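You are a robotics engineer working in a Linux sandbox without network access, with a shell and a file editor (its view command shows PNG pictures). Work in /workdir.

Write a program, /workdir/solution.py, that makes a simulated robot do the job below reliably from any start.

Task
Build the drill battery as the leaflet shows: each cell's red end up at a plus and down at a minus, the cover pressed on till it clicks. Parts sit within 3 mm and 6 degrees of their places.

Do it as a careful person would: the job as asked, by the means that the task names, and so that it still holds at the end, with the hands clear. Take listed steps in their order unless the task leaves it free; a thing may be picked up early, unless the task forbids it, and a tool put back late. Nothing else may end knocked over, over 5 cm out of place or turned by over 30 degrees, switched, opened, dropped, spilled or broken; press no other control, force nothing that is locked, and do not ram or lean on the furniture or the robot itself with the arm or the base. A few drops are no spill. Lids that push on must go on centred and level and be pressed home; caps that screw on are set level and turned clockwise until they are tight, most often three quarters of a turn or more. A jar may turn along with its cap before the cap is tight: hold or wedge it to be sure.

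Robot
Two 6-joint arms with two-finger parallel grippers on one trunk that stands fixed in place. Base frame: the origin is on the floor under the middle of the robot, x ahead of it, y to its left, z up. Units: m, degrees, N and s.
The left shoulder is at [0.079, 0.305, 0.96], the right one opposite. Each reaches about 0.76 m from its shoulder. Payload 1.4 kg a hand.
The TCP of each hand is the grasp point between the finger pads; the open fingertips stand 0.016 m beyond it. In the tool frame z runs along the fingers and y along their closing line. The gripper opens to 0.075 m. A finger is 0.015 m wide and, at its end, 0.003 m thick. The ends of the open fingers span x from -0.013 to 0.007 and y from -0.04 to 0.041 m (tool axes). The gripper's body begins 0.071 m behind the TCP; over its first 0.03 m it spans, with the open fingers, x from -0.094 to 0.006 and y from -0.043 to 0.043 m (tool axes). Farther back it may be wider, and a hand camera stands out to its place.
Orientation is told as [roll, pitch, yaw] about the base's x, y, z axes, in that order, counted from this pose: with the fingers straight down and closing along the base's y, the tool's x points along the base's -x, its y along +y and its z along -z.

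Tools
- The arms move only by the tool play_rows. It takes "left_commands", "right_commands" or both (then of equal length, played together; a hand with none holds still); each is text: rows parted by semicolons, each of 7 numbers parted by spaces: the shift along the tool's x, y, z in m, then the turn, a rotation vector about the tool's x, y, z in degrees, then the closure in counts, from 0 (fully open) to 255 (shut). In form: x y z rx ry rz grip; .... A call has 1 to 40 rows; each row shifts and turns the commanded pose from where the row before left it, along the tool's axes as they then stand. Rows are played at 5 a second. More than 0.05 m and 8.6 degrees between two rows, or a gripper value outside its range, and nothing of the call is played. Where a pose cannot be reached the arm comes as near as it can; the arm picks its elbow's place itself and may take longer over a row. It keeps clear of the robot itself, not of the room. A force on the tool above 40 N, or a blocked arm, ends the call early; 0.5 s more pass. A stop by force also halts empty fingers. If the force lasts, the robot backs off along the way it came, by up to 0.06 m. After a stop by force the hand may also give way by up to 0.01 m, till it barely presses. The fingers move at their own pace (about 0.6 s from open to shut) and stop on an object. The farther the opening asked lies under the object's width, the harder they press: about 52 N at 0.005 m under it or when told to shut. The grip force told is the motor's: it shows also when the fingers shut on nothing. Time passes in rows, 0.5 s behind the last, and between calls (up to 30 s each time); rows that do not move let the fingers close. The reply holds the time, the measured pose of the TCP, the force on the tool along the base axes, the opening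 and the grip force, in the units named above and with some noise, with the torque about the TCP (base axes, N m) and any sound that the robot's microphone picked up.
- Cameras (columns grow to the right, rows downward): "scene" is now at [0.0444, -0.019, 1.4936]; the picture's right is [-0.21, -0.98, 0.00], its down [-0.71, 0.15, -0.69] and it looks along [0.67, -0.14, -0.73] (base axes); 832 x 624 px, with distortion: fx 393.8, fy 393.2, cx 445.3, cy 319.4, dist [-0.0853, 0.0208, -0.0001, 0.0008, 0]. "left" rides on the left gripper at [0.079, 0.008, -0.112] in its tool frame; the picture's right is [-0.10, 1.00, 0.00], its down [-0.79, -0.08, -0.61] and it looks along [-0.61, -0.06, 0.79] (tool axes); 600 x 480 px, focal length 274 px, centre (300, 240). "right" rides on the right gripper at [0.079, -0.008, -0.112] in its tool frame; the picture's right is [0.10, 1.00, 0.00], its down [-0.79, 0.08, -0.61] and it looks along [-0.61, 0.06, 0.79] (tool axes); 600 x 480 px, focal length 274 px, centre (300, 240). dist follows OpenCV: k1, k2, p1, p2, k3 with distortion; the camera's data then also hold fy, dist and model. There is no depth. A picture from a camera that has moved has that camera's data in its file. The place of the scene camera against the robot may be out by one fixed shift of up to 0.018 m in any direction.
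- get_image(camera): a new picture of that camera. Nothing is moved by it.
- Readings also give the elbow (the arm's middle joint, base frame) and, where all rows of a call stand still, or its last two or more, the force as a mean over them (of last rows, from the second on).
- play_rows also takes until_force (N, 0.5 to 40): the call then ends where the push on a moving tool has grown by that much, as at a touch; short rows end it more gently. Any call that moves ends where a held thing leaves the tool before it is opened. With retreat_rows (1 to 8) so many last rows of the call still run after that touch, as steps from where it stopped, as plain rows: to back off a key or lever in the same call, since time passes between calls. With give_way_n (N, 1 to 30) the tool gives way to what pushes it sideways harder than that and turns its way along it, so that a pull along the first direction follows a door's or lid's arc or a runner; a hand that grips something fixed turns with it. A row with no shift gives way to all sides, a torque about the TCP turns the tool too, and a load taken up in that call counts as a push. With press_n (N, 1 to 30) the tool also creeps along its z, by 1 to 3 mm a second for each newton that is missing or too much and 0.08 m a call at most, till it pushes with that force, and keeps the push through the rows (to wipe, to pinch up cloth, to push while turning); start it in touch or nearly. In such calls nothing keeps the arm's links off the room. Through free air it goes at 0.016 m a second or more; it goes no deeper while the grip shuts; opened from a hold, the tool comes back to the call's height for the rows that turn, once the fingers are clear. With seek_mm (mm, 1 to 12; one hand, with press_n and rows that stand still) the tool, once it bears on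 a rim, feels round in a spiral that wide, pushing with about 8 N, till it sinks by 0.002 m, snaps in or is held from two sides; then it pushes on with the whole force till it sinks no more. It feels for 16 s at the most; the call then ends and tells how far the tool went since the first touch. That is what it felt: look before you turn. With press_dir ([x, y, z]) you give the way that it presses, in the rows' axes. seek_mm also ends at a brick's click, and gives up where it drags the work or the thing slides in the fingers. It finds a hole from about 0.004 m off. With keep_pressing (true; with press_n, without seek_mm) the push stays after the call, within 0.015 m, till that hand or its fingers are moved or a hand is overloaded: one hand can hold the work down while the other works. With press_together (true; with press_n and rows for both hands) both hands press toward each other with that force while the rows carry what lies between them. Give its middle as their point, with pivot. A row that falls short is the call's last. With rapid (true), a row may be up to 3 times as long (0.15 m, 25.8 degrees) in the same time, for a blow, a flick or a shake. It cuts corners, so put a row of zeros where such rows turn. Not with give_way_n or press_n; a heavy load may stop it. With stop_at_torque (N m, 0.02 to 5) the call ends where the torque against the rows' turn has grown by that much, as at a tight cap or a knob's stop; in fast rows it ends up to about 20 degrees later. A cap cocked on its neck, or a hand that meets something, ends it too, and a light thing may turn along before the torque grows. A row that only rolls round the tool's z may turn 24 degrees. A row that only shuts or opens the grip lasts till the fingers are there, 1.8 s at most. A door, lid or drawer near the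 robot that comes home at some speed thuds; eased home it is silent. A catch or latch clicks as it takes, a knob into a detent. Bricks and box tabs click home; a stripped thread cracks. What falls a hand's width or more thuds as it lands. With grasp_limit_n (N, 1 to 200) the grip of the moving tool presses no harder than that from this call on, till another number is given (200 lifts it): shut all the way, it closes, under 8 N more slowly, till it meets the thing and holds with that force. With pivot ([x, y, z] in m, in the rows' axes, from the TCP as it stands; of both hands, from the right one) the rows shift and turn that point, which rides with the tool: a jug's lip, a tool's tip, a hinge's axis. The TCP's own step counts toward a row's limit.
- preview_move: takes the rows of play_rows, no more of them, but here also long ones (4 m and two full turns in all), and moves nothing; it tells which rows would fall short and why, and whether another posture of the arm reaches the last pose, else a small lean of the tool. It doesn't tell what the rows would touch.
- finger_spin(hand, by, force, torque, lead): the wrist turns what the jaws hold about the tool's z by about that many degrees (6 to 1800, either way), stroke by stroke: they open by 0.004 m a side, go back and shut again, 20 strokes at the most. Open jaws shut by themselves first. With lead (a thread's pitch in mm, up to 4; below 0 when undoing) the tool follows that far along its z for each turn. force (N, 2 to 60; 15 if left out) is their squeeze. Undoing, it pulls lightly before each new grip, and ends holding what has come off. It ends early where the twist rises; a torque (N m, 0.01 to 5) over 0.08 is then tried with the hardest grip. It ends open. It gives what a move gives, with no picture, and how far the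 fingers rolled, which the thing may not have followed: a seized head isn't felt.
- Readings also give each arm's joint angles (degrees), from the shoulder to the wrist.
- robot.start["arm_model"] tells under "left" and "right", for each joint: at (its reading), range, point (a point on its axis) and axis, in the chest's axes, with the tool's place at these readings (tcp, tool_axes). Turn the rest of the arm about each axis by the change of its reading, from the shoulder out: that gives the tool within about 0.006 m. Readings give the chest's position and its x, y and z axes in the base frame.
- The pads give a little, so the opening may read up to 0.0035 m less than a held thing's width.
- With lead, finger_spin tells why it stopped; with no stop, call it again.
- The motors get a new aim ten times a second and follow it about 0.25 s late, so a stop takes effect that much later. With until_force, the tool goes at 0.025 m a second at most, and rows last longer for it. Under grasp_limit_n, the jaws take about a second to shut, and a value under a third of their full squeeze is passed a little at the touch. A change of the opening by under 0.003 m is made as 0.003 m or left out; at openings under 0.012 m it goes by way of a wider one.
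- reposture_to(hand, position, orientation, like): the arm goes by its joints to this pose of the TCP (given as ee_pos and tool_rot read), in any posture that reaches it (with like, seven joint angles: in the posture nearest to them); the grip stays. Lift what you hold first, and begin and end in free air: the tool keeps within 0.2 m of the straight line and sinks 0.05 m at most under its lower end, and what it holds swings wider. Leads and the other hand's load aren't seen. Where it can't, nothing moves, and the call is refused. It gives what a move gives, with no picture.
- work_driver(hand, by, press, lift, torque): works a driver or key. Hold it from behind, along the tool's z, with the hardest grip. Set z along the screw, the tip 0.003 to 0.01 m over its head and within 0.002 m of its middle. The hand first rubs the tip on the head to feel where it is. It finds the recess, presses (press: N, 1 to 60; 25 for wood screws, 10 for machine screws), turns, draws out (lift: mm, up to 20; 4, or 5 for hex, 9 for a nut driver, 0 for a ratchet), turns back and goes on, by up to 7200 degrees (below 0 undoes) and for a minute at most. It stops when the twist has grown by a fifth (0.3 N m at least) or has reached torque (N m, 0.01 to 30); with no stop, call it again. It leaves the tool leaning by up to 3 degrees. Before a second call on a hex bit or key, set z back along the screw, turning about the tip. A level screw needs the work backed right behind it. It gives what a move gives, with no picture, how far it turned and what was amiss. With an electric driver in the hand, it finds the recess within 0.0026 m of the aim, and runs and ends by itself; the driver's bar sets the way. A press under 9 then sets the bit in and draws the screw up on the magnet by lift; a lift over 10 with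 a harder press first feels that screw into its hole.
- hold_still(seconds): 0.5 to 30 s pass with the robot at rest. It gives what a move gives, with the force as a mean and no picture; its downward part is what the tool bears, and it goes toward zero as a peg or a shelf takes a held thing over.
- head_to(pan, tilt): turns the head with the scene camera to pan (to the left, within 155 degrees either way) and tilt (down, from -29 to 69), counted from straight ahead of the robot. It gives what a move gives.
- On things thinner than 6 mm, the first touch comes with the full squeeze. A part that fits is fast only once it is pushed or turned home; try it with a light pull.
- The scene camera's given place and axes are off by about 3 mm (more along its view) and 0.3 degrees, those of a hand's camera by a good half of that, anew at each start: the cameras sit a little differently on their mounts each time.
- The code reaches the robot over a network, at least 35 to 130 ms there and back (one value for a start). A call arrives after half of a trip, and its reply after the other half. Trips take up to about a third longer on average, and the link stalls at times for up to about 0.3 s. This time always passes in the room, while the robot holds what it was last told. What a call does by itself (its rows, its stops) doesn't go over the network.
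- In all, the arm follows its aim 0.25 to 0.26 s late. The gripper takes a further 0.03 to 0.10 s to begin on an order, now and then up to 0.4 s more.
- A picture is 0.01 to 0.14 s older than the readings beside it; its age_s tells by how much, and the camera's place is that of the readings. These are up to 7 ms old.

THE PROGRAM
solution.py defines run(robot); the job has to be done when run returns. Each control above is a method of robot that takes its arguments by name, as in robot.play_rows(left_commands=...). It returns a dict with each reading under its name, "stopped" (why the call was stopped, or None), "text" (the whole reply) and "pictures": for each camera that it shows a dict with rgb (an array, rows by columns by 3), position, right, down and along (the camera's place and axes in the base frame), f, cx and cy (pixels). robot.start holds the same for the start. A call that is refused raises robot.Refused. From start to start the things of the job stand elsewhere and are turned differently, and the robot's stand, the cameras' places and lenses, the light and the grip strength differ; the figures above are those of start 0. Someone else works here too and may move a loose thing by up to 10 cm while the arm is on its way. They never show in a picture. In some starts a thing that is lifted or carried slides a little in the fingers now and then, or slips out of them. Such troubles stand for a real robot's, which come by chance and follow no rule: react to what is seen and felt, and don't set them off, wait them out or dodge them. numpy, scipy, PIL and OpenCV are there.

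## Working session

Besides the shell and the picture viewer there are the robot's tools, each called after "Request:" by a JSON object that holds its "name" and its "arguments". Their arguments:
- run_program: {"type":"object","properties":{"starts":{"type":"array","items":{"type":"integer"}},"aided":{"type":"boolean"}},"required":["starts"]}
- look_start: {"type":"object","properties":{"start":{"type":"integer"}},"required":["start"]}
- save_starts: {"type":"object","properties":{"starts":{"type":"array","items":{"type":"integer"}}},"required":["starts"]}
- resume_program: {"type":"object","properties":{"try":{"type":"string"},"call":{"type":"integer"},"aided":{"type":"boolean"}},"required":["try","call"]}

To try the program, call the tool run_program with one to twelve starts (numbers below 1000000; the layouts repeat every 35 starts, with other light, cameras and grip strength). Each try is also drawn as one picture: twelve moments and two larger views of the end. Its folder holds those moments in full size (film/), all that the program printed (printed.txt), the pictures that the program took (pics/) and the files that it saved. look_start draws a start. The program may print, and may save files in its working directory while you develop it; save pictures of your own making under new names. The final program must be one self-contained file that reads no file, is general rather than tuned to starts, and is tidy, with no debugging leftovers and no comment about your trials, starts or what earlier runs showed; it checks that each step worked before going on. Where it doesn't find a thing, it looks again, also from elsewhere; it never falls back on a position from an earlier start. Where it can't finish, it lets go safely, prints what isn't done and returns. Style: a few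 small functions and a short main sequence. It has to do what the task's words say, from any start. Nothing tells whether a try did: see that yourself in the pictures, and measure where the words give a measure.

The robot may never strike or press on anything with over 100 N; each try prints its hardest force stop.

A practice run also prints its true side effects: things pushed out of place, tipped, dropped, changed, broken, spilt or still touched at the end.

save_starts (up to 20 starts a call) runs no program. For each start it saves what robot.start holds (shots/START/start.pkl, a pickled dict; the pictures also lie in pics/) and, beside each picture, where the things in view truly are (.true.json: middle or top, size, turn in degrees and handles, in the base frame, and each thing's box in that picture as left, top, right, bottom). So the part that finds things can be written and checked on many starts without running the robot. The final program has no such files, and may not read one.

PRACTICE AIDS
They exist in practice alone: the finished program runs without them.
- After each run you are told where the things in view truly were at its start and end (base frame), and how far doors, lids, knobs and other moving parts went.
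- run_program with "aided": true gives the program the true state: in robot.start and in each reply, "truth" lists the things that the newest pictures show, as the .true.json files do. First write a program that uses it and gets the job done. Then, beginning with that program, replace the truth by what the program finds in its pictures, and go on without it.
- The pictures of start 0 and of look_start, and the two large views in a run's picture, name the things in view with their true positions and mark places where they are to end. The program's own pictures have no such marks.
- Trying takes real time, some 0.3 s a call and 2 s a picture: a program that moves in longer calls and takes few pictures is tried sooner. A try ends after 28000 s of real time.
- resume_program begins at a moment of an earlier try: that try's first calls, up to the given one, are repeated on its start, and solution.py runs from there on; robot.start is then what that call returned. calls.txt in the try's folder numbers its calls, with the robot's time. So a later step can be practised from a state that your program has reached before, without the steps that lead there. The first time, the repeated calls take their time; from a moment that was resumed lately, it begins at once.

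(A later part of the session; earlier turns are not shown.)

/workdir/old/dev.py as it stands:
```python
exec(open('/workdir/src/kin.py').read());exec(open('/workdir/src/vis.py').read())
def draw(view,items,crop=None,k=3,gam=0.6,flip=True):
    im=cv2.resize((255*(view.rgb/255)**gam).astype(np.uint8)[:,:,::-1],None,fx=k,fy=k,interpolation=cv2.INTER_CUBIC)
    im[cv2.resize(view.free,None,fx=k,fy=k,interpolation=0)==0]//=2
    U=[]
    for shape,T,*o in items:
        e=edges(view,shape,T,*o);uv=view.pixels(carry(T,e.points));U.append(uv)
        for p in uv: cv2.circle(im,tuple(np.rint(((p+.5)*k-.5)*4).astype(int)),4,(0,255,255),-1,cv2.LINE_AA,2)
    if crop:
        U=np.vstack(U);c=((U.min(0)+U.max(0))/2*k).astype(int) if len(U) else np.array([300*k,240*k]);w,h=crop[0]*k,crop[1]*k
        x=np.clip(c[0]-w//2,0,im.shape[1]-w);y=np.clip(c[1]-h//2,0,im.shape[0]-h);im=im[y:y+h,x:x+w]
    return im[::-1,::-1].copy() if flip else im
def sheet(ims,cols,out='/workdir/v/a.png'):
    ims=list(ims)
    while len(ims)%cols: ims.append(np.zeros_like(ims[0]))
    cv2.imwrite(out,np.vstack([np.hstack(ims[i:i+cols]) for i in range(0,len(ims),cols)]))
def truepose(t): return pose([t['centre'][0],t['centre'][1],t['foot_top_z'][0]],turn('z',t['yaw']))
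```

```bash
cd /workdir && cat parts/c_vision.py parts/d_arm.py
```

```text
# ---------------------------------------------------------------- fitting shapes to pictures

Edges = namedtuple("Edges", "points tangents change")
Fit = namedtuple("Fit", "pose score")


def camera_pose(picture):
    return pose(picture["position"], Rotation.from_matrix(np.c_[picture["right"], picture["down"], picture["along"]]))


class View:
    """An undistorted picture, its camera's pose, and a mask of the pixels that show the room."""

    def __init__(self, picture):
        self.pose = camera_pose(picture)
        self.focal = np.array([picture["f"], picture.get("fy", picture["f"])])
        self.centre = np.array([picture["cx"], picture["cy"]]) - 0.5
        lens = np.vstack([np.c_[np.diag(self.focal), self.centre], [0, 0, 1]])
        rgb = np.ascontiguousarray(picture["rgb"])
        self.rgb = cv2.undistort(rgb, lens, np.array(picture.get("dist", np.zeros(5)))).astype(np.float32)
        self.free = np.pad(np.ones(np.array(rgb.shape[:2]) - 8, np.uint8), 4)

    def pixels(self, points):
        return points[..., :2] / np.maximum(points[..., 2:], 1e-3) * self.focal + self.centre

    def rays(self, uv):
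        return unit(np.concatenate([(uv - self.centre) / self.focal, np.ones_like(uv[..., :1])], -1))

    def hide(self, points):
        hull = cv2.convexHull(np.rint(self.pixels(points)).astype(np.int32))
        cv2.fillConvexPoly(self.free, hull, 0)
        cv2.polylines(self.free, [hull], True, 0, 5)

    def on_level(self, uv, z):
        """The point at height z that shows at a pixel."""
        ray = self.pose[:3, :3] @ self.rays(np.asarray(uv, float))
        return self.pose[:3, 3] + ray * (z - self.pose[2, 3]) / min(ray[2], -0.01)


def lookup(image, uv):
    u, v = np.moveaxis(np.rint(uv).astype(int), -1, 0)
    return image[v.clip(0, image.shape[0] - 1), u.clip(0, image.shape[1] - 1)]


def cast(solids, rays):
    """Distance to, and shaded colour of, the first solid on each ray from the origin."""
    depth, colour = np.full(len(rays), np.inf), np.tile(np.array(WOOD, float), (len(rays), 1))
    for solid in solids:
        eye, way = inv(solid.frame)[:3, 3], rays @ solid.frame[:3, :3] + 1e-12
        a, b = (-solid.half - eye) / way, (solid.half - eye) / way
        near, far = np.minimum(a, b), np.maximum(a, b)
        if solid.round:
            flat = (way[:, :2] ** 2).sum(1)
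            middle = -way[:, :2] @ eye[:2] / flat
            square = middle ** 2 - (eye[:2] @ eye[:2] - solid.half[0] ** 2) / flat
            chord = np.sqrt(np.abs(square)) * np.sign(square)
            near[:, :2], far[:, :2] = (middle - chord)[:, None], (middle + chord)[:, None]
        t = near.max(1)
        hit = (t < far.min(1)) & (t > 0) & (t < depth)
        depth[hit] = t[hit]
        colour[hit] = np.outer(np.where((near[hit, 2] == t[hit]) | solid.round, 1, 0.6), solid.colour)
    return depth, colour


def outline(solid, eye, gap):
    """Points along a solid's edges as seen from eye, and the edges' directions there."""
    def line(a, b):
        count = int(norm(b - a) / gap + 0.37)
        return a + np.outer((np.arange(count) + 0.5) / max(count, 1), b - a), np.tile(unit(b - a), (count, 1))

    half, thick = solid.half, solid.half[2] > 2e-4
    if solid.round:
        angles = np.linspace(0, 2 * np.pi, int(2 * np.pi * half[0] / gap) + 2, endpoint=False)
        ring = np.c_[np.cos(angles), np.sin(angles), 0 * angles]
        parts = [(half * (ring + [0, 0, end]), np.cross([0, 0, 1], ring)) for end in ((1, -1) if thick else (0,))]
        x, y, _ = carry(inv(solid.frame), [eye])[0]
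        for a in np.arctan2(y, x) + np.array([1, -1]) * np.arccos(half[0] / max(np.hypot(x, y), half[0])):
            parts.append(line(half * [np.cos(a), np.sin(a), -1], half * [np.cos(a), np.sin(a), 1]))
    else:
        ends = [(np.roll([-1, u, v], k), np.roll([1, u, v], k)) for k, u, v in product(range(3), (1, -1), (1, -1))]
        parts = [line(half * a, half * b) for a, b in ends if thick or a[2] > 0]
    points, tangents = (np.vstack(column) for column in zip(*parts))
    return carry(solid.frame, points), tangents @ solid.frame[:3, :3].T


def project(view, T, points, tangents):
    """The pixels of edge points, and the edges' normals in the picture."""
    uv = view.pixels(carry(T, points))
    along = unit(view.pixels(carry(T, points + 1e-4 * tangents)) - uv)
    return uv, np.c_[-along[:, 1], along[:, 0]]


def visible_edges(view, shape, T, others, gap):
    """The shape's edge points that show at pose T (camera frame), with the change of colour across each."""
    points, tangents = (np.vstack(column) for column in zip(*[outline(s, inv(T)[:3, 3], gap) for s in shape]))
    uv, normal = project(view, T, points, tangents)
    seen, solids = carry(T, points), placed(shape, T) + list(others)
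    i = np.flatnonzero((lookup(view.free, uv) > 0) & (seen[:, 2] > 0.02))
    i = i[cast(solids, unit(seen[i]))[0] > norm(seen[i], axis=1) - 4e-4]
    across = uv[i] + np.array([-1.8, -0.3, 0.3, 1.8])[:, None, None] * normal[i]
    colour = cast(solids, view.rays(across).reshape(-1, 3))[1].reshape(4, -1, 3)
    steps = np.diff(np.log(colour + 20), axis=0)
    keep = (np.abs(steps[::2]).max((0, 2)) < 0.5) & (colour.min((0, 2)) > 0) & (norm(steps[1], axis=1) > 0.25)
    change = steps[1][keep]
    hue = change - change.mean(1, keepdims=True)
    return Edges(points[i[keep]], tangents[i[keep]], np.where(norm(hue, axis=1, keepdims=True) > 0.5, hue, change))


def find_edges(view, edges, T, reach):
    """For each edge point, where along its normal the picture's edge lies, and how plain it is."""
    uv, normal = project(view, T, edges.points, edges.tangents)
    steps = np.arange(-reach - 2, reach + 2.01, 0.5)
    grid, along = uv[:, None] + steps[:, None] * normal[:, None], (normal[:, ::-1] * [1, -1])[:, None]
    rgb = np.mean([cv2.remap(view.rgb, np.float32(grid + k * along), None, cv2.INTER_CUBIC)
                   for k in (-1.2, 0, 1.2)], 0).clip(0)
    profile = np.einsum("nsc,nc->ns", np.log(rgb + 20), unit(edges.change))
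    rise, rows = profile[:, 6:-2] - profile[:, 2:-6], np.arange(len(uv))
    best = np.argmax(np.minimum(rise, 0.6) * (1 - 0.5 * (steps[4:-4] / reach) ** 2) + 0.05 * rise, 1)
    rgb -= rgb.mean(2, keepdims=True) * (np.abs(edges.change.sum(1)) < 1e-6)[:, None, None]
    for _ in range(3):
        window = rgb[rows[:, None], best[:, None] + np.arange(9)]
        gain = np.einsum("nsc,nc->ns", np.diff(window, axis=1), unit(window[:, 7] - window[:, 1]))
        gain = np.maximum(gain - 0.25 * gain.max(1, keepdims=True), 0) + 1e-6
        exact = best + gain @ (np.arange(8) - 3.5) / gain.sum(1)
        best = np.rint(exact).astype(int).clip(0, rise.shape[1] - 1)
    plain = (rise[rows, best] / np.minimum(0.5 * norm(edges.change, axis=1), 0.5)).clip(0, 1)
    return uv + (exact / 2 - reach)[:, None] * normal, normal, plain


def refine(view, shape, T, prior, slack, others=(), gap=0.002, reaches=(6, 4, 3, 2, 2)):
    """Pulls pose T (camera frame) onto the picture's edges; the score is the share of edges found."""
    stiffness = 1 / np.array(slack) ** 2
    for k, reach in enumerate(reaches):
        if k % 2 == 0:
            edges = visible_edges(view, shape, T, others, gap)
        if len(edges.points) < 12:
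            return Fit(T, 0.0)
        goal, normal, plain = find_edges(view, edges, T, reach)
        for scale in (reach / 2, reach / 3, reach / 5):
            trials = np.array([T] + [T @ untwist(1e-5 * step) for step in np.eye(6)])
            misses = ((goal - view.pixels(carry(trials, edges.points))) * normal).sum(-1)
            slopes, weight = (misses[0] - misses[1:]) / 1e-5, plain ** 2 / (1 + (misses[0] / scale) ** 2) ** 2
            pull = slopes @ (weight * misses[0]) + stiffness * twist(inv(T) @ prior)
            T = T @ untwist(np.linalg.solve(slopes * weight @ slopes.T + np.diag(stiffness), pull))
    return Fit(T, float(np.mean(plain * np.exp(-(misses[0] / 0.9) ** 2))))


def tones(rgb):
    """Logarithmic colours, in which hue counts for more than brightness."""
    logs = cv2.GaussianBlur(np.log(np.float32(rgb) + 20), (0, 0), 0.7)
    return logs - 0.5 * logs.mean(2, keepdims=True)


def match(view, shape, guesses, span, step):
    """Draws the shape at each guess (camera frame) and slides that over the picture by up to span pixels."""
    reach = int(span / step) + 1
    shown = np.where(view.free[..., None], view.rgb, np.median(view.rgb[view.free > 0][::20], axis=0))
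    small = cv2.resize(shown, None, fx=1 / step, fy=1 / step, interpolation=cv2.INTER_AREA)
    picture, fits = np.pad(tones(small), [[reach] * 2, [reach] * 2, [0, 0]], "edge"), []
    points = corners(shape)
    for T in guesses:
        uv = view.pixels(carry(T, points)) / step
        (left, top), (right, bottom) = np.clip([uv.min(0) - 2, uv.max(0) + 3], 0, small.shape[1::-1]).astype(int)
        if min(right - left, bottom - top) < 5:
            continue
        grid = (np.dstack(np.meshgrid(np.arange(left, right), np.arange(top, bottom))) + 0.5) * step - 0.5
        depth, colour = cast(placed(shape, T), view.rays(grid.reshape(-1, 2)))
        colour[colour.max(1) == 0] = WOOD
        mask = cv2.dilate(np.uint8(depth < np.inf).reshape(grid.shape[:2]), np.ones((5, 5))) * lookup(view.free, grid)
        window = picture[top:bottom + 2 * reach, left:right + 2 * reach]
        scores = cv2.matchTemplate(window, tones(colour.reshape(*mask.shape, 3)), cv2.TM_CCOEFF_NORMED, mask=mask)
        _, score, _, where = cv2.minMaxLoc(np.where(np.abs(scores) < 1, scores, np.float32(0)))
        old, new = view.rays(grid.mean((0, 1)) + np.array([[reach, reach], where]) * step - reach * step)
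        fits.append(Fit(untwist(np.r_[0, 0, 0, np.cross(old, new)]) @ T, score))
    return sorted(fits, key=lambda fit: -fit.score)
# ---------------------------------------------------------------- an arm

DRAG = np.array([0.45, 1.75, 1.15, 1.3, 0.95, 0.87])
ERROR_SPREAD = np.r_[0.7, 1, 1, 4, 3, 3, [0.015] * 3, [0.002] * 3]
PARKED = np.array([-50, -5, 103, 72, 90, 0.0])
WIDEST = 0.075


class Arm:
    """Moves one arm despite its joints' friction, and learns how far its readings are off.

    q holds the joint readings and aim the joint angles last commanded; each joint trails its aim by drag.
    errors holds six joint offsets, a shift of the arm's base and a shift of its camera.
    """

    def __init__(self, robot, side):
        self.robot, self.side, self.sign = robot, side, 1 if side == "left" else -1
        self.read(robot.start)
        self.aim, self.drag, self.closure = self.q.copy(), DRAG.copy(), 0
        self.mount = inv(forward(self.sign, self.q)) @ camera_pose(robot.start["pictures"][side])
        self.errors, self.sightings, self.centrings = np.zeros(12), [], []

    def read(self, reply):
        turned = Rotation.from_euler("xyz", reply[self.side + "_tool_rot"], degrees=True)
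        self.q = inverse(self.sign, pose(reply[self.side + "_ee_pos"], turned) @ DOWN)
        self.width, self.reply = reply[self.side + "_width"], reply

    def tool(self, q=None):
        return shift(*self.errors[6:9]) @ forward(self.sign, (self.q if q is None else q) + self.errors[:6])

    def eye(self):
        return shift(*self.errors[9:]) @ self.mount

    def joints(self, T):
        return inverse(self.sign, shift(*-self.errors[6:9]) @ T) - self.errors[:6]

    def look(self):
        view = View(self.robot.get_image(camera=self.side)["pictures"][self.side])
        self.q = inverse(self.sign, view.pose @ inv(self.mount))
        view.pose = self.tool() @ self.eye()
        return view

    def calibrate(self):
        """Fits the errors to where things were seen, and to held things lying midway between the fingers."""
        def misfit(errors):
            self.errors = errors
            seen = twist(inv(known) @ self.tool(q) @ self.eye() @ found) / spread
            aside = [(self.eye() @ point)[1] / 3e-4 for point in self.centrings]
            return np.r_[np.arcsinh(seen.ravel()), aside, errors / ERROR_SPREAD]

        q, found, known, spread = (np.array(column) for column in zip(*self.sightings))
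        self.errors = least_squares(misfit, self.errors, x_scale=ERROR_SPREAD).x

    def play(self, aims, **options):
        """Commands the joint angles row by row, splitting rows that are too long."""
        route = [self.aim]
        for aim in aims:
            step = twist(inv(forward(self.sign, route[-1])) @ forward(self.sign, aim))
            count = int(max(norm(step[:3]) / 0.044, norm(step[3:]) / 0.135)) + 1
            route += list(np.linspace(route[-1], aim, count + 1)[1:])
        poses = forward(self.sign, np.array(route))
        steps = twist(inv(poses[:-1]) @ poses[1:]) * np.repeat([1, 180 / np.pi], 3)
        rows = [" ".join("%.6f" % value for value in step) + " %d" % self.closure for step in steps]
        for first in range(0, len(rows), 40):
            commands = {self.side + "_commands": ";".join(rows[first:first + 40])}
            self.read(self.robot.play_rows(**commands, **options))
            trace("play", self, route[min(first + 40, len(rows))], len(rows))  #DBG
            if self.reply["stopped"]:
                self.aim = self.q.copy()
                return False
        self.aim = route[-1]
        return True

    def follow(self, path, touching=False):
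        """Moves along joint angles, leading each joint by its drag, and learns the drag from free moves."""
        start = self.q
        way = np.sign(np.diff([start, *path], axis=0)) * (np.abs(path - start).max(0) > 0.15)
        aims = np.where(way, path + way * self.drag, start)
        if self.play([*aims, aims[-1]]) and not touching:
            slid = way[-1] * (self.q - [start, *path][-min(len(path) + 1, 5)]) > 0.4
            excess = (path[-1] - self.q) * slid
            trace("follow", self, start, path[-1], way[-1], slid)  #DBG
            self.aim = self.aim - 0.5 * excess.clip(-5, 5)
            self.drag = (self.drag + 0.2 * way[-1] * excess.clip(-0.5, 0.5)).clip(0.4 * DRAG, 2 * DRAG)

    def glide(self, goal, pace=0.012, touching=False):
        """Moves the tool straight to the goal, by pace metres a row at most."""
        here = self.tool()
        step = twist(inv(here) @ goal)
        count = int(max(norm(step[:3]), 0.2 * norm(step[3:])) / pace) + 1
        line = np.array([here @ untwist(step * k / count) for k in range(1, count + 1)])
        self.follow(self.joints(line).clip(LOWEST - 2, HIGHEST + 2), touching)

    def settle(self, goal, held, weights, tolerance):
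        """Nudges as few joints as will do, till the held frame lies within tolerance of the goal."""
        for attempt in range(9):
            misses = twist(inv(goal) @ self.tool(self.q + np.eye(7, 6, -1) * 0.1) @ held) * weights
            trace("settle", self, misses[0])  #DBG
            if norm(misses[0]) < tolerance * (1 + attempt / 10):
                return
            slopes, choices = (misses[1:] - misses[0]).T / 0.1, []
            for used in map(np.array, product((0, 1), repeat=6)):
                lever = slopes * used
                step = -np.linalg.solve(lever.T @ lever + np.eye(6) * 1e-8, lever.T @ misses[0])
                step = np.sign(step) * np.maximum(np.abs(step), 0.25 + 0.03 * attempt) * used
                if used.any():
                    choices.append((norm(misses[0] + slopes @ step) ** 2 + norm(0.17 * lever) ** 2, step))
            self.follow(np.array([self.q + min(choices, key=lambda choice: choice[0])[1]]))

    def set_opening(self, opening):
        self.closure = int(round(255 * (1 - min(opening, WIDEST) / WIDEST)))

    def grip(self, opening):
        self.set_opening(opening)
        self.play([self.q, self.q])
```

```bash
cd /workdir && cat parts/e_survey.py parts/f_plan.py
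```

```text
# ---------------------------------------------------------------- the bench as the head sees it

class Thing:
    """Something on the bench, with the parts fitted to it.

    charted is its pose as the head saw it, for as long as it has not been touched.
    """

    def __init__(self, kind, where=None):
        self.kind, self.pose, self.charted, self.parts = kind, where, where, []

    def hull(self):
        return placed(self.kind.hull + [s for kind, seat in self.parts for s in placed(kind.hull, seat)], self.pose)

    def shape(self):
        return self.kind.shape + [solid for kind, seat in self.parts for solid in placed(kind.shape, seat)]


def grounded(view, T, z):
    """Slides a pose in the camera's frame along its ray to height z, and sets it level."""
    return shift(*view.on_level(view.pixels(T[:3, 3]), z)) @ turn("z", yaw_of(view.pose @ T))


def spot(view, shape, z, places, yaws, span, step):
    """Finds one thing that stands at height z, within span pixels of one of the places."""
    def search(poses, span, step):
        return match(view, shape, inv(view.pose) @ np.array(poses), span, step)

    rough = search([shift(x, y, z) @ turn("z", yaw) for x, y in places for yaw in yaws], span, step)
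    closer = [grounded(view, fit.pose, z) @ turn("z", yaw) for fit in rough[:5] for yaw in (-6, -3, 0, 3, 6)]
    if len(yaws) > 1:
        closer += [T @ turn("z", 180) for T in closer]
    best = search(closer, 3 * step, step // 2)[0]
    return Fit(grounded(view, best.pose, z), best.score)


def spot_cells(view, mat):
    """Takes each green blot near the mat for a standing cell, and tells by its top which way up it is."""
    logs = cv2.GaussianBlur(np.log(view.rgb + 20), (0, 0), 0.8)
    logs -= np.median(logs[view.free > 0], axis=0)
    red, green, blue = np.moveaxis(logs, 2, 0)
    blots = np.uint8(green - np.maximum(red, blue) > 0.16) * view.free
    _, _, stats, middles = cv2.connectedComponentsWithStats(blots)
    redness, cells = cv2.dilate(red - np.maximum(green, blue), np.ones((5, 5))), []
    for uv in middles[1:][stats[1:, cv2.CC_STAT_AREA] > 20]:
        x, y, _ = view.on_level(uv, BENCH + 0.026)
        if abs(x - mat.pose[0, 3]) > 0.35 or abs(y - mat.pose[1, 3]) > 0.55:
            continue
        top = view.pixels(carry(inv(view.pose), [(x, y, BENCH + 0.046)]))[0]
        kind, z = PLUS_CELL if lookup(redness, top) > 0.12 else MINUS_CELL, BENCH + 0.002
        fit = match(view, kind.shape + [SOCKET], [inv(view.pose) @ shift(x, y, z)], 4, 1)[0]
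        cells.append(Thing(kind, shift(*grounded(view, fit.pose, z)[:3, 3])))
    return cells


def chart(view, parts):
    """Finds the given parts in the head's picture; returns those found, the leaflet, the mat and the loose cells."""
    places = [(x, 0) for x in np.arange(0.45, 0.8, 0.06)]
    leaflet = Thing(LEAFLET, spot(view, LEAFLET.shape, BENCH, places, [0], 130, 4).pose)
    sheet = inv(view.pose) @ leaflet.pose @ turn("y", -60)
    view.hide(carry(sheet, list(product((0.025, 0.31), (-0.2, 0.2), [0]))))
    x, y, _ = leaflet.pose[:3, 3]
    places, found = [(x - 0.17, y + side) for side in (-0.3, 0, 0.3)], []
    for part in parts:
        fit = spot(view, part.shape(), BENCH + 0.003 * (part.kind is CASE), places, range(0, 360, 15), 100, 2)
        note("chart", part.kind.name, round(fit.score, 2), mm(fit.pose))  #DBG
        if fit.score > 0.5:
            part.pose = part.charted = fit.pose
            found.append(part)
        if part in found and part.kind is CASE:
            for solid in part.hull():
                view.hide(carry(inv(view.pose), corners([solid])))
    mat = Thing(MAT, spot(view, MAT.shape, BENCH, [(x - 0.12, y)], [0], 80, 2).pose)
    return found + [leaflet, mat] + spot_cells(view, mat)
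# ---------------------------------------------------------------- planning grips and ways

Grip = namedtuple("Grip", "point heading width opening")
Plan = namedtuple("Plan", "cost arm grip grasp start goal")

CELL_GRIP = Grip((0, 0, 38), 0, 0.022, 0.046)
GRIPS = {
    CASE.name: [Grip((0, 0, 19), h, 0.060, 0.075) for h in (0, 180)]
    + [Grip((x, 0, 45), h, width, 0.032) for x, width in ((-68, 0.008), (68, 0.005)) for h in range(0, 360, 30)],
    BOARD.name: [Grip((-25, 0, 36), h, 0.021 if h % 180 else 0.015, 0.042) for h in range(0, 360, 90)],
    COVER.name: [Grip((-25, 0, 52), h, 0.030 if h % 180 else 0.025, 0.052) for h in range(0, 360, 90)],
}
TILTS = np.arange(-45, 66, 5)
SPINS = np.arange(0, 360, 15)
LIFT = 0.06


def grasp_pose(grip, tilt):
    """The tool's pose in the part's frame, with the fingers' ends on the grip's point."""
    return shift(*np.array(grip.point) / 1000) @ turn("z", grip.heading) @ turn("y", -tilt) @ DOWN @ shift(z=-0.008)


def hand_balls(width):
    """Centres (tool frame) and radii of balls that stand for the hand."""
    fingers_ = [a + share * (b - a) for f in fingers(width) for a, b in f[[(0, 4), (1, 5), (2, 9), (3, 10)], :]
                for share in (0, 0.12, 0.3, 0.6, 1)]
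    body = list(product((-0.094, -0.042, 0.01), (-0.046 - width / 2, -0.03, 0.03, 0.046 + width / 2), [-0.071]))
    bulk = [(0.079, 0, -0.112), (0.04, 0, -0.125), (-0.044, 0, -0.13), (-0.044, 0, -0.19)]
    return np.vstack([fingers_, body, bulk]), np.r_[np.zeros(len(fingers_) + len(body)), 0.02, 0.02, 0.05, 0.05]


def clearance(tools, width, solids, load=()):
    """The least gap between the hand (with the load's points) and the bench or the solids, for each tool pose."""
    centres, radii = hand_balls(width)
    points = carry(tools, np.vstack([centres, *load]))
    gaps = points[..., 2] - BENCH - 0.004
    for solid in solids:
        gaps = np.minimum(gaps, distance(points, solid))
    return (gaps - np.pad(radii, (0, gaps.shape[-1] - len(radii)))).min(-1)


def strain(arm, tools):
    """How near tool poses bring the joints to their limits; infinite beyond them."""
    q = arm.joints(tools)
    room = np.minimum(q - LOWEST, HIGHEST - q)
    twisted = 0.4 * ((q[..., 4] - 90) / 90) ** 2 + 0.2 * (q[..., 5] / 110) ** 2
    return np.where(room.min(-1) > 0, np.exp(-room / 8).sum(-1) + twisted, np.inf)


def stance_cost(arm, tools, rise, width, solids):
    """The cost of coming down from rise above each tool pose."""
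    cost = np.maximum(strain(arm, tools), strain(arm, shift(z=rise) @ tools))
    able = np.isfinite(cost)
    if solids and able.any():
        gap = np.min([clearance(shift(z=z) @ tools[able], width, solids) for z in (0, 0.02, rise)], 0)
        cost[able] += np.where(gap > 0.001, 3 * np.exp(-gap / 0.005), np.inf)
    return cost


def plan_transfer(arms, kind, start, goal, rise, solids):
    """The cheapest arm and grip that take a part from start to goal; a cell may spin about its own axis."""
    spins = turn("z", SPINS if kind in CELLS else np.zeros(1))[:, None]
    plans = []
    for arm, grip in product(arms, GRIPS.get(kind.name, [CELL_GRIP])):
        grasps = grasp_pose(grip, TILTS)
        taking = stance_cost(arm, start @ spins @ grasps, LIFT, grip.opening, solids)
        leaving = stance_cost(arm, goal @ spins @ grasps, rise, grip.width + 0.01, solids)
        total = taking.min(0) + leaving.min(0) + ((TILTS - 10) / 35) ** 2 + 0.7 * (grip.width < 0.01)
        k = total.argmin()
        plans.append(Plan(total[k], arm, grip, grasps[k], start @ spins[taking[:, k].argmin(), 0],
                          goal @ spins[leaving[:, k].argmin(), 0]))
    return min(plans, key=lambda plan: plan.cost)
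```

```bash
cd /workdir && cat parts/g_job.py parts/z_debug.py dev.py build.py
```

```text
# ---------------------------------------------------------------- the job

Fitting = namedtuple("Fitting", "clear gates release weights")
CELL_FITTING = Fitting(0.066, (0.031,), 0.016, np.array([1000, 1000, 350, 25, 25, 2]))
FITTINGS = {
    CASE.name: Fitting(0.05, (), -0.002, np.array([300, 300, 300, 25, 25, 20])),
    BOARD.name: Fitting(0.04, (0.014,), -0.002, np.array([1000, 1000, 350, 20, 40, 68])),
    COVER.name: Fitting(0.09, (0.042, 0.03, 0.011), -0.002, np.array([1000, 1000, 350, 35, 45, 68])),
}
BOARD_SEAT, COVER_SEAT = shift(z=FLOOR + CELL_LENGTH), shift(z=LEDGE)
LOOSE = (0.02, 0.02, 0.02, 0.1, 0.1, 0.1)


def seat_of(pocket):
    return shift(pocket.x / 1000, pocket.y / 1000, FLOOR)


def unknown(solids, T):
    return [solid._replace(colour=UNKNOWN) for solid in placed(solids, T)]


class Job:
    def __init__(self, robot):
        self.robot = robot
        self.arms = [Arm(robot, side) for side in ("left", "right")]
        self.case, self.board, self.cover = Thing(CASE), Thing(BOARD), Thing(COVER)
        self.things = []

    def solids(self, *left_out):
        return [PLATFORM] + [solid for thing in self.things if thing not in left_out for solid in thing.hull()]

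    # ------------------------------------------------------------ moving

    def travel(self, arm, goal, load=()):
        """Swings the arm to joint angles, arching as high as it takes to clear everything."""
        count = int(np.abs((goal - arm.q) * [1.5, 1.5, 1.5, 1, 1, 1]).max() / 5) + 3
        share = (1 - np.cos(np.linspace(0, np.pi, count + 1)[1:, None])) / 2
        for arch in (0, 3, 6, 10, 15, 22, 30):
            path = arm.q + share * (goal - arm.q) - arch * np.sin(np.pi * share) ** 0.6 * [0, 1, 0, -0.7, 0, 0]
            path = path.clip(LOWEST - 2, HIGHEST + 2)
            gaps = clearance(arm.tool(np.vstack([arm.q, path])), arm.width, self.solids(), load)
            if gaps.min() > min(0.02, gaps[0] - 0.002, gaps[-1] - 0.002):
                break
        note("travel", arm.side, "arch", arch, "gap %.3f" % gaps.min(), goal.round())  #DBG
        arm.follow(path)

    def park(self, arms):
        for arm in arms:
            if np.abs(arm.q - PARKED).max() > 5:
                self.travel(arm, PARKED)

    def go(self, arm, goal, load=()):
        self.park([other for other in self.arms if other is not arm])
        self.travel(arm, arm.joints(goal), load)

    # ------------------------------------------------------------ looking

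    def survey(self):
        self.park(self.arms)
        self.robot.head_to(pan=0, tilt=56)
        view = View(self.robot.get_image(camera="scene")["pictures"]["scene"])
        self.things = chart(view, [self.case, self.board, self.cover])
        note("survey", [(t.kind.name[-6:], (t.pose[:2, 3] * 1000).round().tolist()) for t in self.things])  #DBG

    def sight(self, arm, view, thing, span=24, load=()):
        """Finds a thing that stands on the bench in the hand's picture, and renews its pose."""
        round_ = thing.kind in CELLS
        socket = [SOCKET] * round_
        prior = inv(view.pose) @ thing.pose
        free = view.free.copy()
        for points in fingers(arm.width) + [PALM] + list(load):
            view.hide(carry(inv(arm.eye()), points))
        guesses = [prior] if round_ or span < 20 else prior @ turn("z", np.array([-6, -3, 0, 3, 6]))
        rough = match(view, thing.shape() + socket, guesses, span, 2 if round_ else 3)
        if not rough:
            return False
        slack = (0.02, 0.02, 0.003, 0.025, 0.025, 0.001) if round_ else LOOSE
        others = unknown(thing.shape()[len(thing.kind.shape):], rough[0].pose)
        fit = refine(view, thing.kind.shape + socket, rough[0].pose, prior, slack, others, 0.001 if round_ else 0.002)
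        keep("fit", thing.kind.name, view.free, fit, rough[0], thing.parts[:], socket)  #DBG
        view.free = free
        note("sight", thing.kind.name, "%.2f %.2f" % (rough[0].score, fit.score), mm(inv(prior) @ fit.pose))  #DBG
        if fit.score < 0.3:
            return False
        sway = 0.05 if round_ else 0.015
        known, across = (thing.pose, 1) if thing.charted is None else (thing.charted, 0.005)
        spread = [across, across, 0.003, sway, sway, 9 if round_ else 8 * across]
        arm.sightings.append((arm.q, fit.pose, level(known, BENCH + 0.002), spread))
        arm.calibrate()
        view.pose = arm.tool() @ arm.eye()
        thing.pose = view.pose @ fit.pose
        if round_:
            top = carry(thing.pose, [(0, 0, 0.038)])[0]
            thing.pose = shift(*top) @ turn("z", yaw_of(thing.pose)) @ shift(z=-0.038)
        return True

    def in_hand(self, arm, view, thing, held):
        """The pose of the held thing in the tool's frame, as the hand's picture shows it."""
        round_ = thing.kind in CELLS
        prior = inv(arm.eye()) @ held
        free = view.free.copy()
        for points in [] if round_ else fingers(arm.width) + [PALM]:
            view.hide(carry(inv(arm.eye()), points))
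        rough = match(view, thing.shape(), [prior], 20, 2 if round_ else 3)[0]
        slack = (0.01, 0.01, 0.01, 0.04, 0.04, 0.001) if round_ else LOOSE
        fit = refine(view, thing.kind.shape, rough.pose, prior, slack, gap=0.001 if round_ else 0.002)
        keep("fit", thing.kind.name, view.free, fit, rough, thing.parts[:], [])  #DBG
        view.free = free
        note("held", thing.kind.name, "%.2f %.2f" % (rough.score, fit.score), mm(inv(prior) @ fit.pose))  #DBG
        if fit.score < 0.25:
            raise Setback("the %s is not seen in the hand" % thing.kind.name)
        return arm.eye() @ fit.pose

    def get_bearings(self, arm):
        """Looks at the case and at one more part, to learn how far the arm's readings are off."""
        near = min((self.board, self.cover), key=lambda part: apart(part.pose, arm.tool(PARKED)))
        for thing in (near, self.case):
            tools = shift(*thing.pose[:2, 3], BENCH + 0.125) @ turn("z", SPINS)[:, None] @ turn("y", -TILTS) @ DOWN
            cost = stance_cost(arm, tools, 0.02, WIDEST, self.solids()) + (TILTS / 35) ** 2
            self.go(arm, tools[np.unravel_index(cost.argmin(), cost.shape)])
            self.sight(arm, arm.look(), thing, span=60)
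        note("errors", arm.side, arm.errors * np.repeat([1, 1000], 6))  #DBG

    # ------------------------------------------------------------ handling

    def take(self, thing, plan):
        """Picks a thing up; returns its pose in the tool's frame."""
        arm = plan.arm
        if not arm.sightings:
            self.get_bearings(arm)
        thing.pose = plan.start
        arm.set_opening(plan.grip.opening)
        self.go(arm, shift(z=LIFT) @ thing.pose @ plan.grasp)
        if not self.sight(arm, arm.look(), thing, span=40):
            raise Setback("the %s is not where it was" % thing.kind.name)
        arm.glide(shift(z=0.028) @ thing.pose @ plan.grasp)
        if not self.sight(arm, arm.look(), thing):
            raise Setback("the %s is not where it was" % thing.kind.name)
        arm.glide(thing.pose @ plan.grasp, 0.008)
        arm.settle(thing.pose @ plan.grasp, np.eye(4), np.array([500, 700, 500, 25, 25, 25]), 1.5)
        held = inv(arm.tool()) @ thing.pose
        note("grasp", mm(inv(plan.grasp) @ inv(held)))  #DBG
        arm.grip(0)
        note("width", arm.width)  #DBG
        self.things.remove(thing)
        thing.charted = None
        arm.glide(shift(z=LIFT) @ arm.tool())
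        return held

    def aim_at(self, arm, thing, held, seat):
        """Looks at the held thing and the case together; returns the thing's pose in the tool's frame."""
        view = arm.look()
        held = self.in_hand(arm, view, thing, held)
        found = inv(arm.eye()) @ held
        if not self.sight(arm, view, self.case, 18, [carry(held, corners([solid])) for solid in thing.kind.hull]):
            raise Setback("the case is not where it was")
        if thing.kind in CELLS:
            arm.centrings.append(found @ [0, 0, 0.038, 1])
        held = arm.eye() @ found
        note("aim", mm(inv(self.case.pose @ seat) @ arm.tool() @ held))  #DBG
        return held

    def fit(self, thing, seat, plan):
        arm, fitting = plan.arm, FITTINGS.get(thing.kind.name, CELL_FITTING)
        seat = seat @ turn("z", yaw_of(inv(self.case.pose @ seat) @ plan.goal))
        held = self.take(thing, plan)

        def over(height):
            return self.case.pose @ seat @ shift(z=height)

        self.go(arm, over(fitting.clear) @ inv(held), [carry(held, corners(thing.kind.hull))])
        held = self.aim_at(arm, thing, held, seat)
        for attempt in range(4):
            for gate in fitting.gates:
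                arm.glide(over(gate) @ inv(held), 0.008)
                held = self.aim_at(arm, thing, held, seat)
                arm.settle(over(gate), held, fitting.weights, 1.0)
                note("gate", mm(inv(over(0)) @ arm.tool() @ held))  #DBG
            arm.glide(over(fitting.release) @ inv(held), 0.004, touching=True)
            short = (inv(over(fitting.release)) @ arm.tool() @ held)[2, 3]
            note("down", mm(inv(over(0)) @ arm.tool() @ held), arm.reply[arm.side + "_contact_force"])  #DBG
            self.aim_at(arm, thing, held, seat)  #DBG
            if short < 0.006:
                break
        arm.grip(plan.grip.width + 0.01)
        self.case.charted = None
        self.case.parts.append((thing.kind, seat))
        arm.glide(shift(z=0.04) @ arm.tool())
        self.sight(arm, arm.look(), self.case, 18)

    def fill(self, row):
        for pocket in row:
            kind, seat = PLUS_CELL if pocket.plus else MINUS_CELL, seat_of(pocket)
            goal = self.case.pose @ seat @ shift(z=CELL_FITTING.release)
            options = [(plan_transfer(self.arms, kind, cell.pose, goal, 0.05, self.solids(cell)), cell)
                       for cell in self.things if cell.kind is kind]
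            plan, cell = min(options, key=lambda option: option[0].cost)
            note("== pocket", pocket, plan.arm.side, "cost %.1f" % plan.cost, "tilt %.0f" % (180 - lean_of(plan.grasp)))  #DBG
            self.fit(cell, seat, plan)

    def add(self, part, seat):
        plan = plan_transfer(self.arms, part.kind, part.pose, self.case.pose @ seat,
                             FITTINGS[part.kind.name].clear, self.solids(part))
        note("==", part.kind.name, plan.arm.side, "cost %.1f" % plan.cost, plan.grip, "tilt %.0f" % (180 - lean_of(plan.grasp)))  #DBG
        self.fit(part, seat, plan)


def run(robot):
    job = Job(robot)
    job.survey()
    for row in ROWS:
        job.fill(row)
    job.add(job.board, BOARD_SEAT)
    job.add(job.cover, COVER_SEAT)
    job.park(job.arms)
import pickle as _pickle
_LOG=[];_TXT=[]
np.set_printoptions(precision=2,suppress=True,linewidth=200)
def mm(T):
    t=twist(T);return np.r_[t[:3]*1000,np.degrees(t[3:])].round(1)
_ROBOT=[None,0,0.]
def note(*a):
    with open('notes.txt','a') as f: print('[%d %.0f]'%(_ROBOT[1],_ROBOT[2]),*a,file=f)
def trace(kind,arm,*a):
    r=arm.reply
    if kind=='play':
        _LOG.append((kind,arm.side,arm.q.copy(),a[0].copy(),r[arm.side+'_contact_force'],r[arm.side+'_wrist_torque'],r.get(arm.side+'_mean force'),_ROBOT[1]))
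        extra=[l for l in r['text'].split('\n') if not l.startswith(("clock","left_","right_","chest","head ","left joints","right joints"))]
        if extra or r['stopped']: note('TEXT',r['stopped'],extra)
    else: _LOG.append((kind,arm.side,arm.drag.copy(),*a,_ROBOT[1]))
def keep(*a): _LOG.append((*a,_ROBOT[1]))
class _Spy:
    def __init__(s,r): s.r=r;s.start=r.start;s.Refused=r.Refused;s.truth=r.start.get('truth')
    def __getattr__(s,n):
        def call(**k):
            _ROBOT[1]+=1
            r=getattr(s.r,n)(**k);_ROBOT[2]=r.get('clock',_ROBOT[2])
            if n=='get_image':
                s.truth=r.get('truth');p=dict(r['pictures'][k['camera']])
                _LOG.append(('pic',k['camera'],p,s.truth,_ROBOT[1]))
            return r
        return call
_run=run
def run(robot):
    _ROBOT[0]=_Spy(robot)
    try: _run(_ROBOT[0])
    finally:
        for k,l in enumerate(_LOG):
            if l[0]=='pic': l[2]['rgb']=cv2.imencode('.png',np.ascontiguousarray(l[2]['rgb']))[1]
        _pickle.dump(_LOG,open('log.pkl','wb'))
import pickle,sys,glob,os,json,time
for _f in sorted(glob.glob('/workdir/parts/[a-y]_*.py')): exec(compile(open(_f).read(),_f,'exec'))
np.set_printoptions(precision=4,suppress=True,linewidth=170)
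def draw(view,items,crop=None,k=3,gam=0.6,flip=True,gap=0.002):
    im=cv2.resize((255*(view.rgb/255)**gam).astype(np.uint8)[:,:,::-1],None,fx=k,fy=k,interpolation=cv2.INTER_CUBIC)
    m=cv2.resize(view.free,None,fx=k,fy=k,interpolation=0)==0
    im[m]=im[m]*[1,.7,.7]
    U=[]
    for shape,T,*o in items:
        e=visible_edges(view,shape,T,o[0] if o else (),gap);uv=view.pixels(carry(T,e.points));U.append(uv)
        for p in uv: cv2.circle(im,tuple(np.rint(((p+.5)*k-.5)*4).astype(int)),3 if k>1 else 1,(0,255,255),-1,cv2.LINE_AA,2)
    if crop:
        U=np.vstack(U) if U else [];c=((U.min(0)+U.max(0))/2*k).astype(int) if len(U) else np.array([300*k,240*k],int);w,h=int(crop[0]*k),int(crop[1]*k)
        x=np.clip(c[0]-w//2,0,im.shape[1]-w);y=np.clip(c[1]-h//2,0,im.shape[0]-h);im=im[y:y+h,x:x+w]
    return im[::-1,::-1].copy() if flip else im
def label(im,t): cv2.putText(im,str(t),(4,16),0,0.5,(0,255,255),1,cv2.LINE_AA);return im
def sheet(ims,cols,out='/workdir/v/a.png'):
    ims=list(ims)
    while len(ims)%cols: ims.append(np.zeros_like(ims[0]))
    cv2.imwrite(out,np.vstack([np.hstack(ims[i:i+cols]) for i in range(0,len(ims),cols)]))
def truepose(t): return shift(t['centre'][0],t['centre'][1],t['foot_top_z'][0])@turn('z',t['yaw'] if t['name']!='battery cell' else 0)
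def readpose(r,side): return pose(r[side+'_ee_pos'],Rotation.from_euler('xyz',r[side+'_tool_rot'],degrees=True))@DOWN
def mm(T): t=twist(T);return np.r_[t[:3]*1000,np.degrees(t[3:])].round(1)
def load(d):
    L=pickle.load(open(d+'/log.pkl','rb'))
    for l in L:
        if l[0]=='pic': l[2]['rgb']=cv2.imdecode(l[2]['rgb'],1)
    return L
def surveys(): return sorted(glob.glob('/workdir/runs/008_*')+glob.glob('/workdir/runs/009_*'),key=lambda d:int(d.split('start')[1]))
class FakeRobot:
    def __init__(s,k=0): s.start=pickle.load(open(f'/workdir/shots/{k}/start.pkl','rb'))
KINDS={k.name:k for k in (CASE,BOARD,COVER,MAT,LEAFLET,PLUS_CELL,MINUS_CELL)}
def tilt_of(p): return round(float(np.degrees(np.arccos(-p.grasp[2,2]))*np.sign(-p.grasp[2,0] or 1)*-1))
def note(*a): pass
def keep(*a): pass
def trace(*a): pass
import glob,sys,re
final='final' in sys.argv
extra=[a for a in sys.argv[1:] if a.endswith('.py')]
files=sorted(glob.glob('/workdir/parts/[a-y]_*.py'))+extra+([] if final else ['/workdir/parts/z_debug.py'])
text='\n\n'.join(open(f).read() for f in files)
if final: text=''.join(l for l in text.splitlines(True) if '#DBG' not in l)
open('/workdir/solution.py','w').write(text);compile(text,'solution.py','exec');print(len(text.splitlines()),'lines')
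```

```bash
cd /workdir && cat runs/010_start8/notes.txt | cut -c1-220; ls runs/010_start8 runs/010_start8/pics | head -70
```

```text
[0 0] travel left arch 0 gap 0.109 [-50.  -5. 103.  72.  90.   0.]
[1 3] travel right arch 0 gap 0.110 [-50.  -5. 103.  72.  90.   0.]
[4 9] chart case 0.73 [ 441.5  -93.2  743.    -0.    -0.  -129.7]
[4 9] chart link board 0.86 [362.5  81.1 740.    0.    0.  -80.8]
[4 9] chart cover 0.78 [ 367.5 -363.7  740.    -0.    -0.   -92. ]
[4 9] survey [('case', [441.0, -93.0]), (' board', [362.0, 81.0]), ('cover', [367.0, -364.0]), ('eaflet', [621.0, -73.0]), ('mat', [503.0, -120.0]), ('end up', [611.0, 187.0]), ('end up', [597.0, -352.0]), ('end up', [58
[4 9] == pocket Pocket(x=-50, y=12.5, plus=False) right cost 0.4 tilt 15
[4 9] travel right arch 0 gap 0.049 [-12.  23. 103.  54.  90.   3.]
[6 21] sight cover 0.75 0.79 [-10.8   5.   -0.8  -0.3   1.5   1.5]
[6 21] travel right arch 0 gap 0.047 [29. 42. 74. 55. 88. -2.]
[8 25] sight case 0.78 0.67 [-2.7  2.8  2.1 -0.6 -0.3  2.9]
[8 25] errors right [-0.04  0.01 -0.01 -0.59  1.56  1.64 -8.46 -3.48  1.79  0.27  0.11 -0.09]
[8 25] travel right arch 0 gap 0.048 [ 0. 41. 78. 46. 88. -2.]
[10 29] sight cell with its red end down 0.89 0.67 [ 0.9 -3.1  2.9 -0.5 -0.2  0. ]
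[12 30] sight cell with its red end down 0.91 0.58 [-1.7  1.2 -0.2 -0.2  0.1 -0. ]
[13 32] grasp [-0.  -0.3  0.3  0.2  0.2 -0.1]
[14 33] width 0.0211
[15 35] travel right arch 0 gap 0.017 [ 29.  54.  53.  65.  76. -54.]
[17 40] held cell with its red end down 0.72 0.63 [ 0.2  1.  -1.9  0.2  3.2 -0. ]
[17 40] sight case 0.81 0.51 [-1.4 -4.1 -2.8 -0.2  1.1 -0.3]
[17 40] aim [-3.1 -3.  68.  -0.1  4.7  0.4]
[19 42] held cell with its red end down 0.72 0.62 [-2.4 -0.   3.3  0.2 -1.7  0. ]
[19 42] sight case 0.82 0.51 [-0.6  2.7  1.3  0.2 -0.1 -0.5]
[19 42] aim [-2.6  5.3 30.7  0.5 -1.3  0.4]
[26 50] gate [ -0.3  -0.1  30.8  -0.1  -1.2 -11.3]
[27 53] down [ 0.7 -1.2 27.5 -0.6 -0.6 -0.6] [-12.3, -6.7, 3.1]
[28 53] held cell with its red end down 0.69 0.64 [ 0.  -0.4  0.  -0.6 -0.1  0. ]
[28 53] sight case 0.84 0.50 [-0.6 -3.2 -1.4 -0.2 -0.1  0.4]
[28 53] aim [-0.9 -4.1 29.6 -1.4 -0.8 -0.9]
[30 54] held cell with its red end down 0.68 0.62 [-0.1  0.  -0.  -0.1 -0.1  0. ]
[30 54] sight case 0.83 0.52 [ 0.2  0.6  0.5  0.1 -0.  -0. ]
[30 54] aim [ 1.9  0.2 30.7 -0.3 -0.2 -0. ]
[31 56] gate [-0.2 -0.1 30.8 -0.2  0.1 -1.6]
[32 58] down [ 0.2 -0.3 28.5 -0.1 -0.2 -0.6] [2.5, 1.0, 9.7]
[33 58] held cell with its red end down 0.68 0.63 [-0.1 -0.1  0.1 -0.1  0.   0. ]
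[33 58] sight case 0.82 0.51 [ 0.5  0.8 -0.8  0.  -0.2 -0.1]
[33 58] aim [ 1.7  0.4 30.1 -0.3 -0.4 -0.3]
[35 59] held cell with its red end down 0.68 0.62 [-0.1 -0.1  0.1 -0.1  0.   0. ]
[35 59] sight case 0.83 0.52 [-0.1  0.2  0.9  0.1 -0.   0. ]
[35 59] aim [ 1.8  0.1 30.2 -0.4 -0.4 -0.2]
[36 60] gate [-0.1 -0.1 30.4 -0.3 -0.1 -1.5]
[37 62] down [ 0.4 -0.  28.5 -0.2 -0.4 -0.5] [-0.4, 0.0, 8.9]
[38 62] held cell with its red end down 0.69 0.62 [ 0.  -0.  -0.  -0.1 -0.   0. ]
[38 62] sight case 0.82 0.52 [ 0.2  0.1 -1.  -0.1  0.1 -0.1]
[38 62] aim [ 1.6  0.5 29.9 -0.4 -0.3 -0.4]
[40 64] held cell with its red end down 0.69 0.62 [ 0.   0.  -0.1 -0.   0.   0. ]
[40 64] sight case 0.81 0.51 [ 0.4  1.7  1.   0.1  0.  -0.2]
[40 64] aim [-0.1  2.3 30.8  0.1  0.2  0.1]
[41 65] gate [ 0.3  0.1 31.1 -0.6  0.2  2.2]
[42 67] down [ 0.3 -0.  28.2 -0.2 -0.2 -0.2] [4.7, 1.7, 9.4]
[43 67] held cell with its red end down 0.69 0.62 [ 0.  -0.1 -0.  -0.2 -0.   0. ]
[43 67] sight case 0.83 0.51 [-0.  -0.7 -0.9 -0.3  0.1 -0.2]
[43 67] aim [ 1.1 -0.5 29.4 -0.7 -0.  -0.1]
[46 70] sight case 0.74 0.49 [-1.  -0.5  1.6  0.1  0.3  0.2]
[46 70] == pocket Pocket(x=-25, y=12.5, plus=True) right cost 0.4 tilt 15
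[46 70] travel right arch 0 gap 0.045 [ -8.  31.  94.  49. 101.  64.]
[48 79] sight cell with its red end up 0.79 0.69 [ 4.5 -4.3  1.2 -0.1 -0.6  0. ]
[50 80] sight cell with its red end up 0.85 0.74 [-0.3 -0.4 -1.  -0.8 -0.4 -0. ]
[51 82] grasp [ 1.1  0.1 -0.3  0.2  0.1 -0.1]
[52 83] width 0.0211
[53 85] travel right arch 0 gap 0.021 [ 28.  43.  72.  51.  82. -25.]
[55 92] held cell with its red end up 0.79 0.57 [-1.9 -0.2 -0.1 -0.6 -0.4  0. ]
[55 92] sight case 0.73 0.64 [-0.5 -0.4 -1.7 -0.9 -0.6  0.5]
[55 92] aim [-6.3 -0.8 66.9 -1.7 -0.5 -0.5]
[57 94] held cell with its red end up 0.75 0.53 [ 0.5 -0.6 -0.4 -0.8 -0.1  0. ]
[57 94] sight case 0.74 0.65 [-0.1  2.4 -1.  -0.1  0.1 -0.3]
[57 94] aim [-7.8 -0.5 55.1 -1.6  0.7 -0.5]
[63 101] gate [ 0.1 -0.1 28.1 -0.1  0.3 -1.2]
[64 103] down [ 0.4  0.8 26.8  0.   0.3 -0.3] [1.4, -0.7, 11.4]
[65 103] held cell with its red end up 0.70 0.50 [-0.2  0.3  2.   0.4 -2.1 -0. ]
[65 103] sight case 0.36 0.48 [ 4.6  5.7  1.1 -0.3 -0.6  2.3]
[65 103] aim [ 4.5  5.8 28.8  0.  -2.4 -2.5]
[67 104] held cell with its red end up 0.71 0.52 [-0.3  0.5  1.9  0.6 -1.9 -0. ]
[67 104] sight case 0.46 0.49 [ 4.2  2.6  1.   0.9 -0.  -0.4]
[67 104] aim [ 7.3  6.  29.   1.4 -2.4  0.7]
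[72 110] gate [  0.9  -0.   29.2  -0.6  -0.6 -14.9]
[73 114] down [ 0.9  1.1  9.9  0.3 -0.1  0.3] [-8.0, -3.6, 1.8]
[74 114] held cell with its red end up 0.66 0.46 [ 0.8 -0.2 -0.1 -0.2 -0.8  0. ]
[74 114] sight case 0.45 0.40 [ 0.4 -1.8 -0.3  0.1  0.4 -0.2]
[74 114] aim [ 2.9 -0.6 10.1  0.2 -0.5  0.7]
[77 118] sight case 0.48 0.39 [-3.9  1.3  1.  -0.1  0.2 -0.2]
[77 118] == pocket Pocket(x=0, y=12.5, plus=False) right cost 0.3 tilt 15
[77 118] travel right arch 0 gap 0.023 [-0. 28. 99. 38. 87. -3.]
[79 122] sight cell with its red end down 0.86 0.65 [-0.7 -2.7  0.9 -0.9 -0.3 -0. ]
[81 124] sight cell with its red end down 0.86 0.56 [-0.6  1.1 -0.8 -0.8 -0.1 -0. ]
[82 125] grasp [ 0.9  0.9 -0.4 -0.   0.   0.1]
[83 126] width 0.0211
[84 128] travel right arch 0 gap 0.024 [ 25.  39.  80.  49.  80. -29.]
[86 132] held cell with its red end down 0.74 0.48 [-2.2  1.1  1.9  0.3  0.4  0. ]
[86 132] sight case 0.48 0.34 [ 5.5 -1.6 -2.4  0.4 -0.5  0.4]
[86 132] aim [ 0.5  1.8 67.   1.1  0.5  0. ]
[88 134] held cell with its red end down 0.75 0.52 [-0.4  0.1  0.3  0.1  0.2 -0. ]
[88 134] sight case 0.47 0.26 [ 1.4  0.8  0.4 -1.7  0.4 -0.3]
runs/010_start8:
calls.txt
film
film.png
log.pkl
notes.txt
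pics
printed.txt
solution.py

runs/010_start8/pics:
000_left.json
000_left.png
000_right.json
000_right.png
000_scene.json
000_scene.png
005_scene.json
005_scene.png
008_right.json
008_right.png
010_right.json
010_right.png
013_right.json
013_right.png
015_right.json
015_right.png
021_right.json
021_right.png
024_right.json
024_right.png
034_right.json
034_right.png
037_right.json
037_right.png
040_right.json
040_right.png
043_right.json
043_right.png
046_right.json
046_right.png
048_right.json
048_right.png
052_right.json
052_right.png
055_right.json
055_right.png
058_right.json
058_right.png
060_right.json
060_right.png
067_right.json
067_right.png
069_right.json
069_right.png
078_right.json
078_right.png
081_right.json
081_right.png
089_right.json
089_right.png
093_right.json
093_right.png
095_right.json
095_right.png
097_right.json
097_right.png
103_right.json
103_right.png
106_right.json
```

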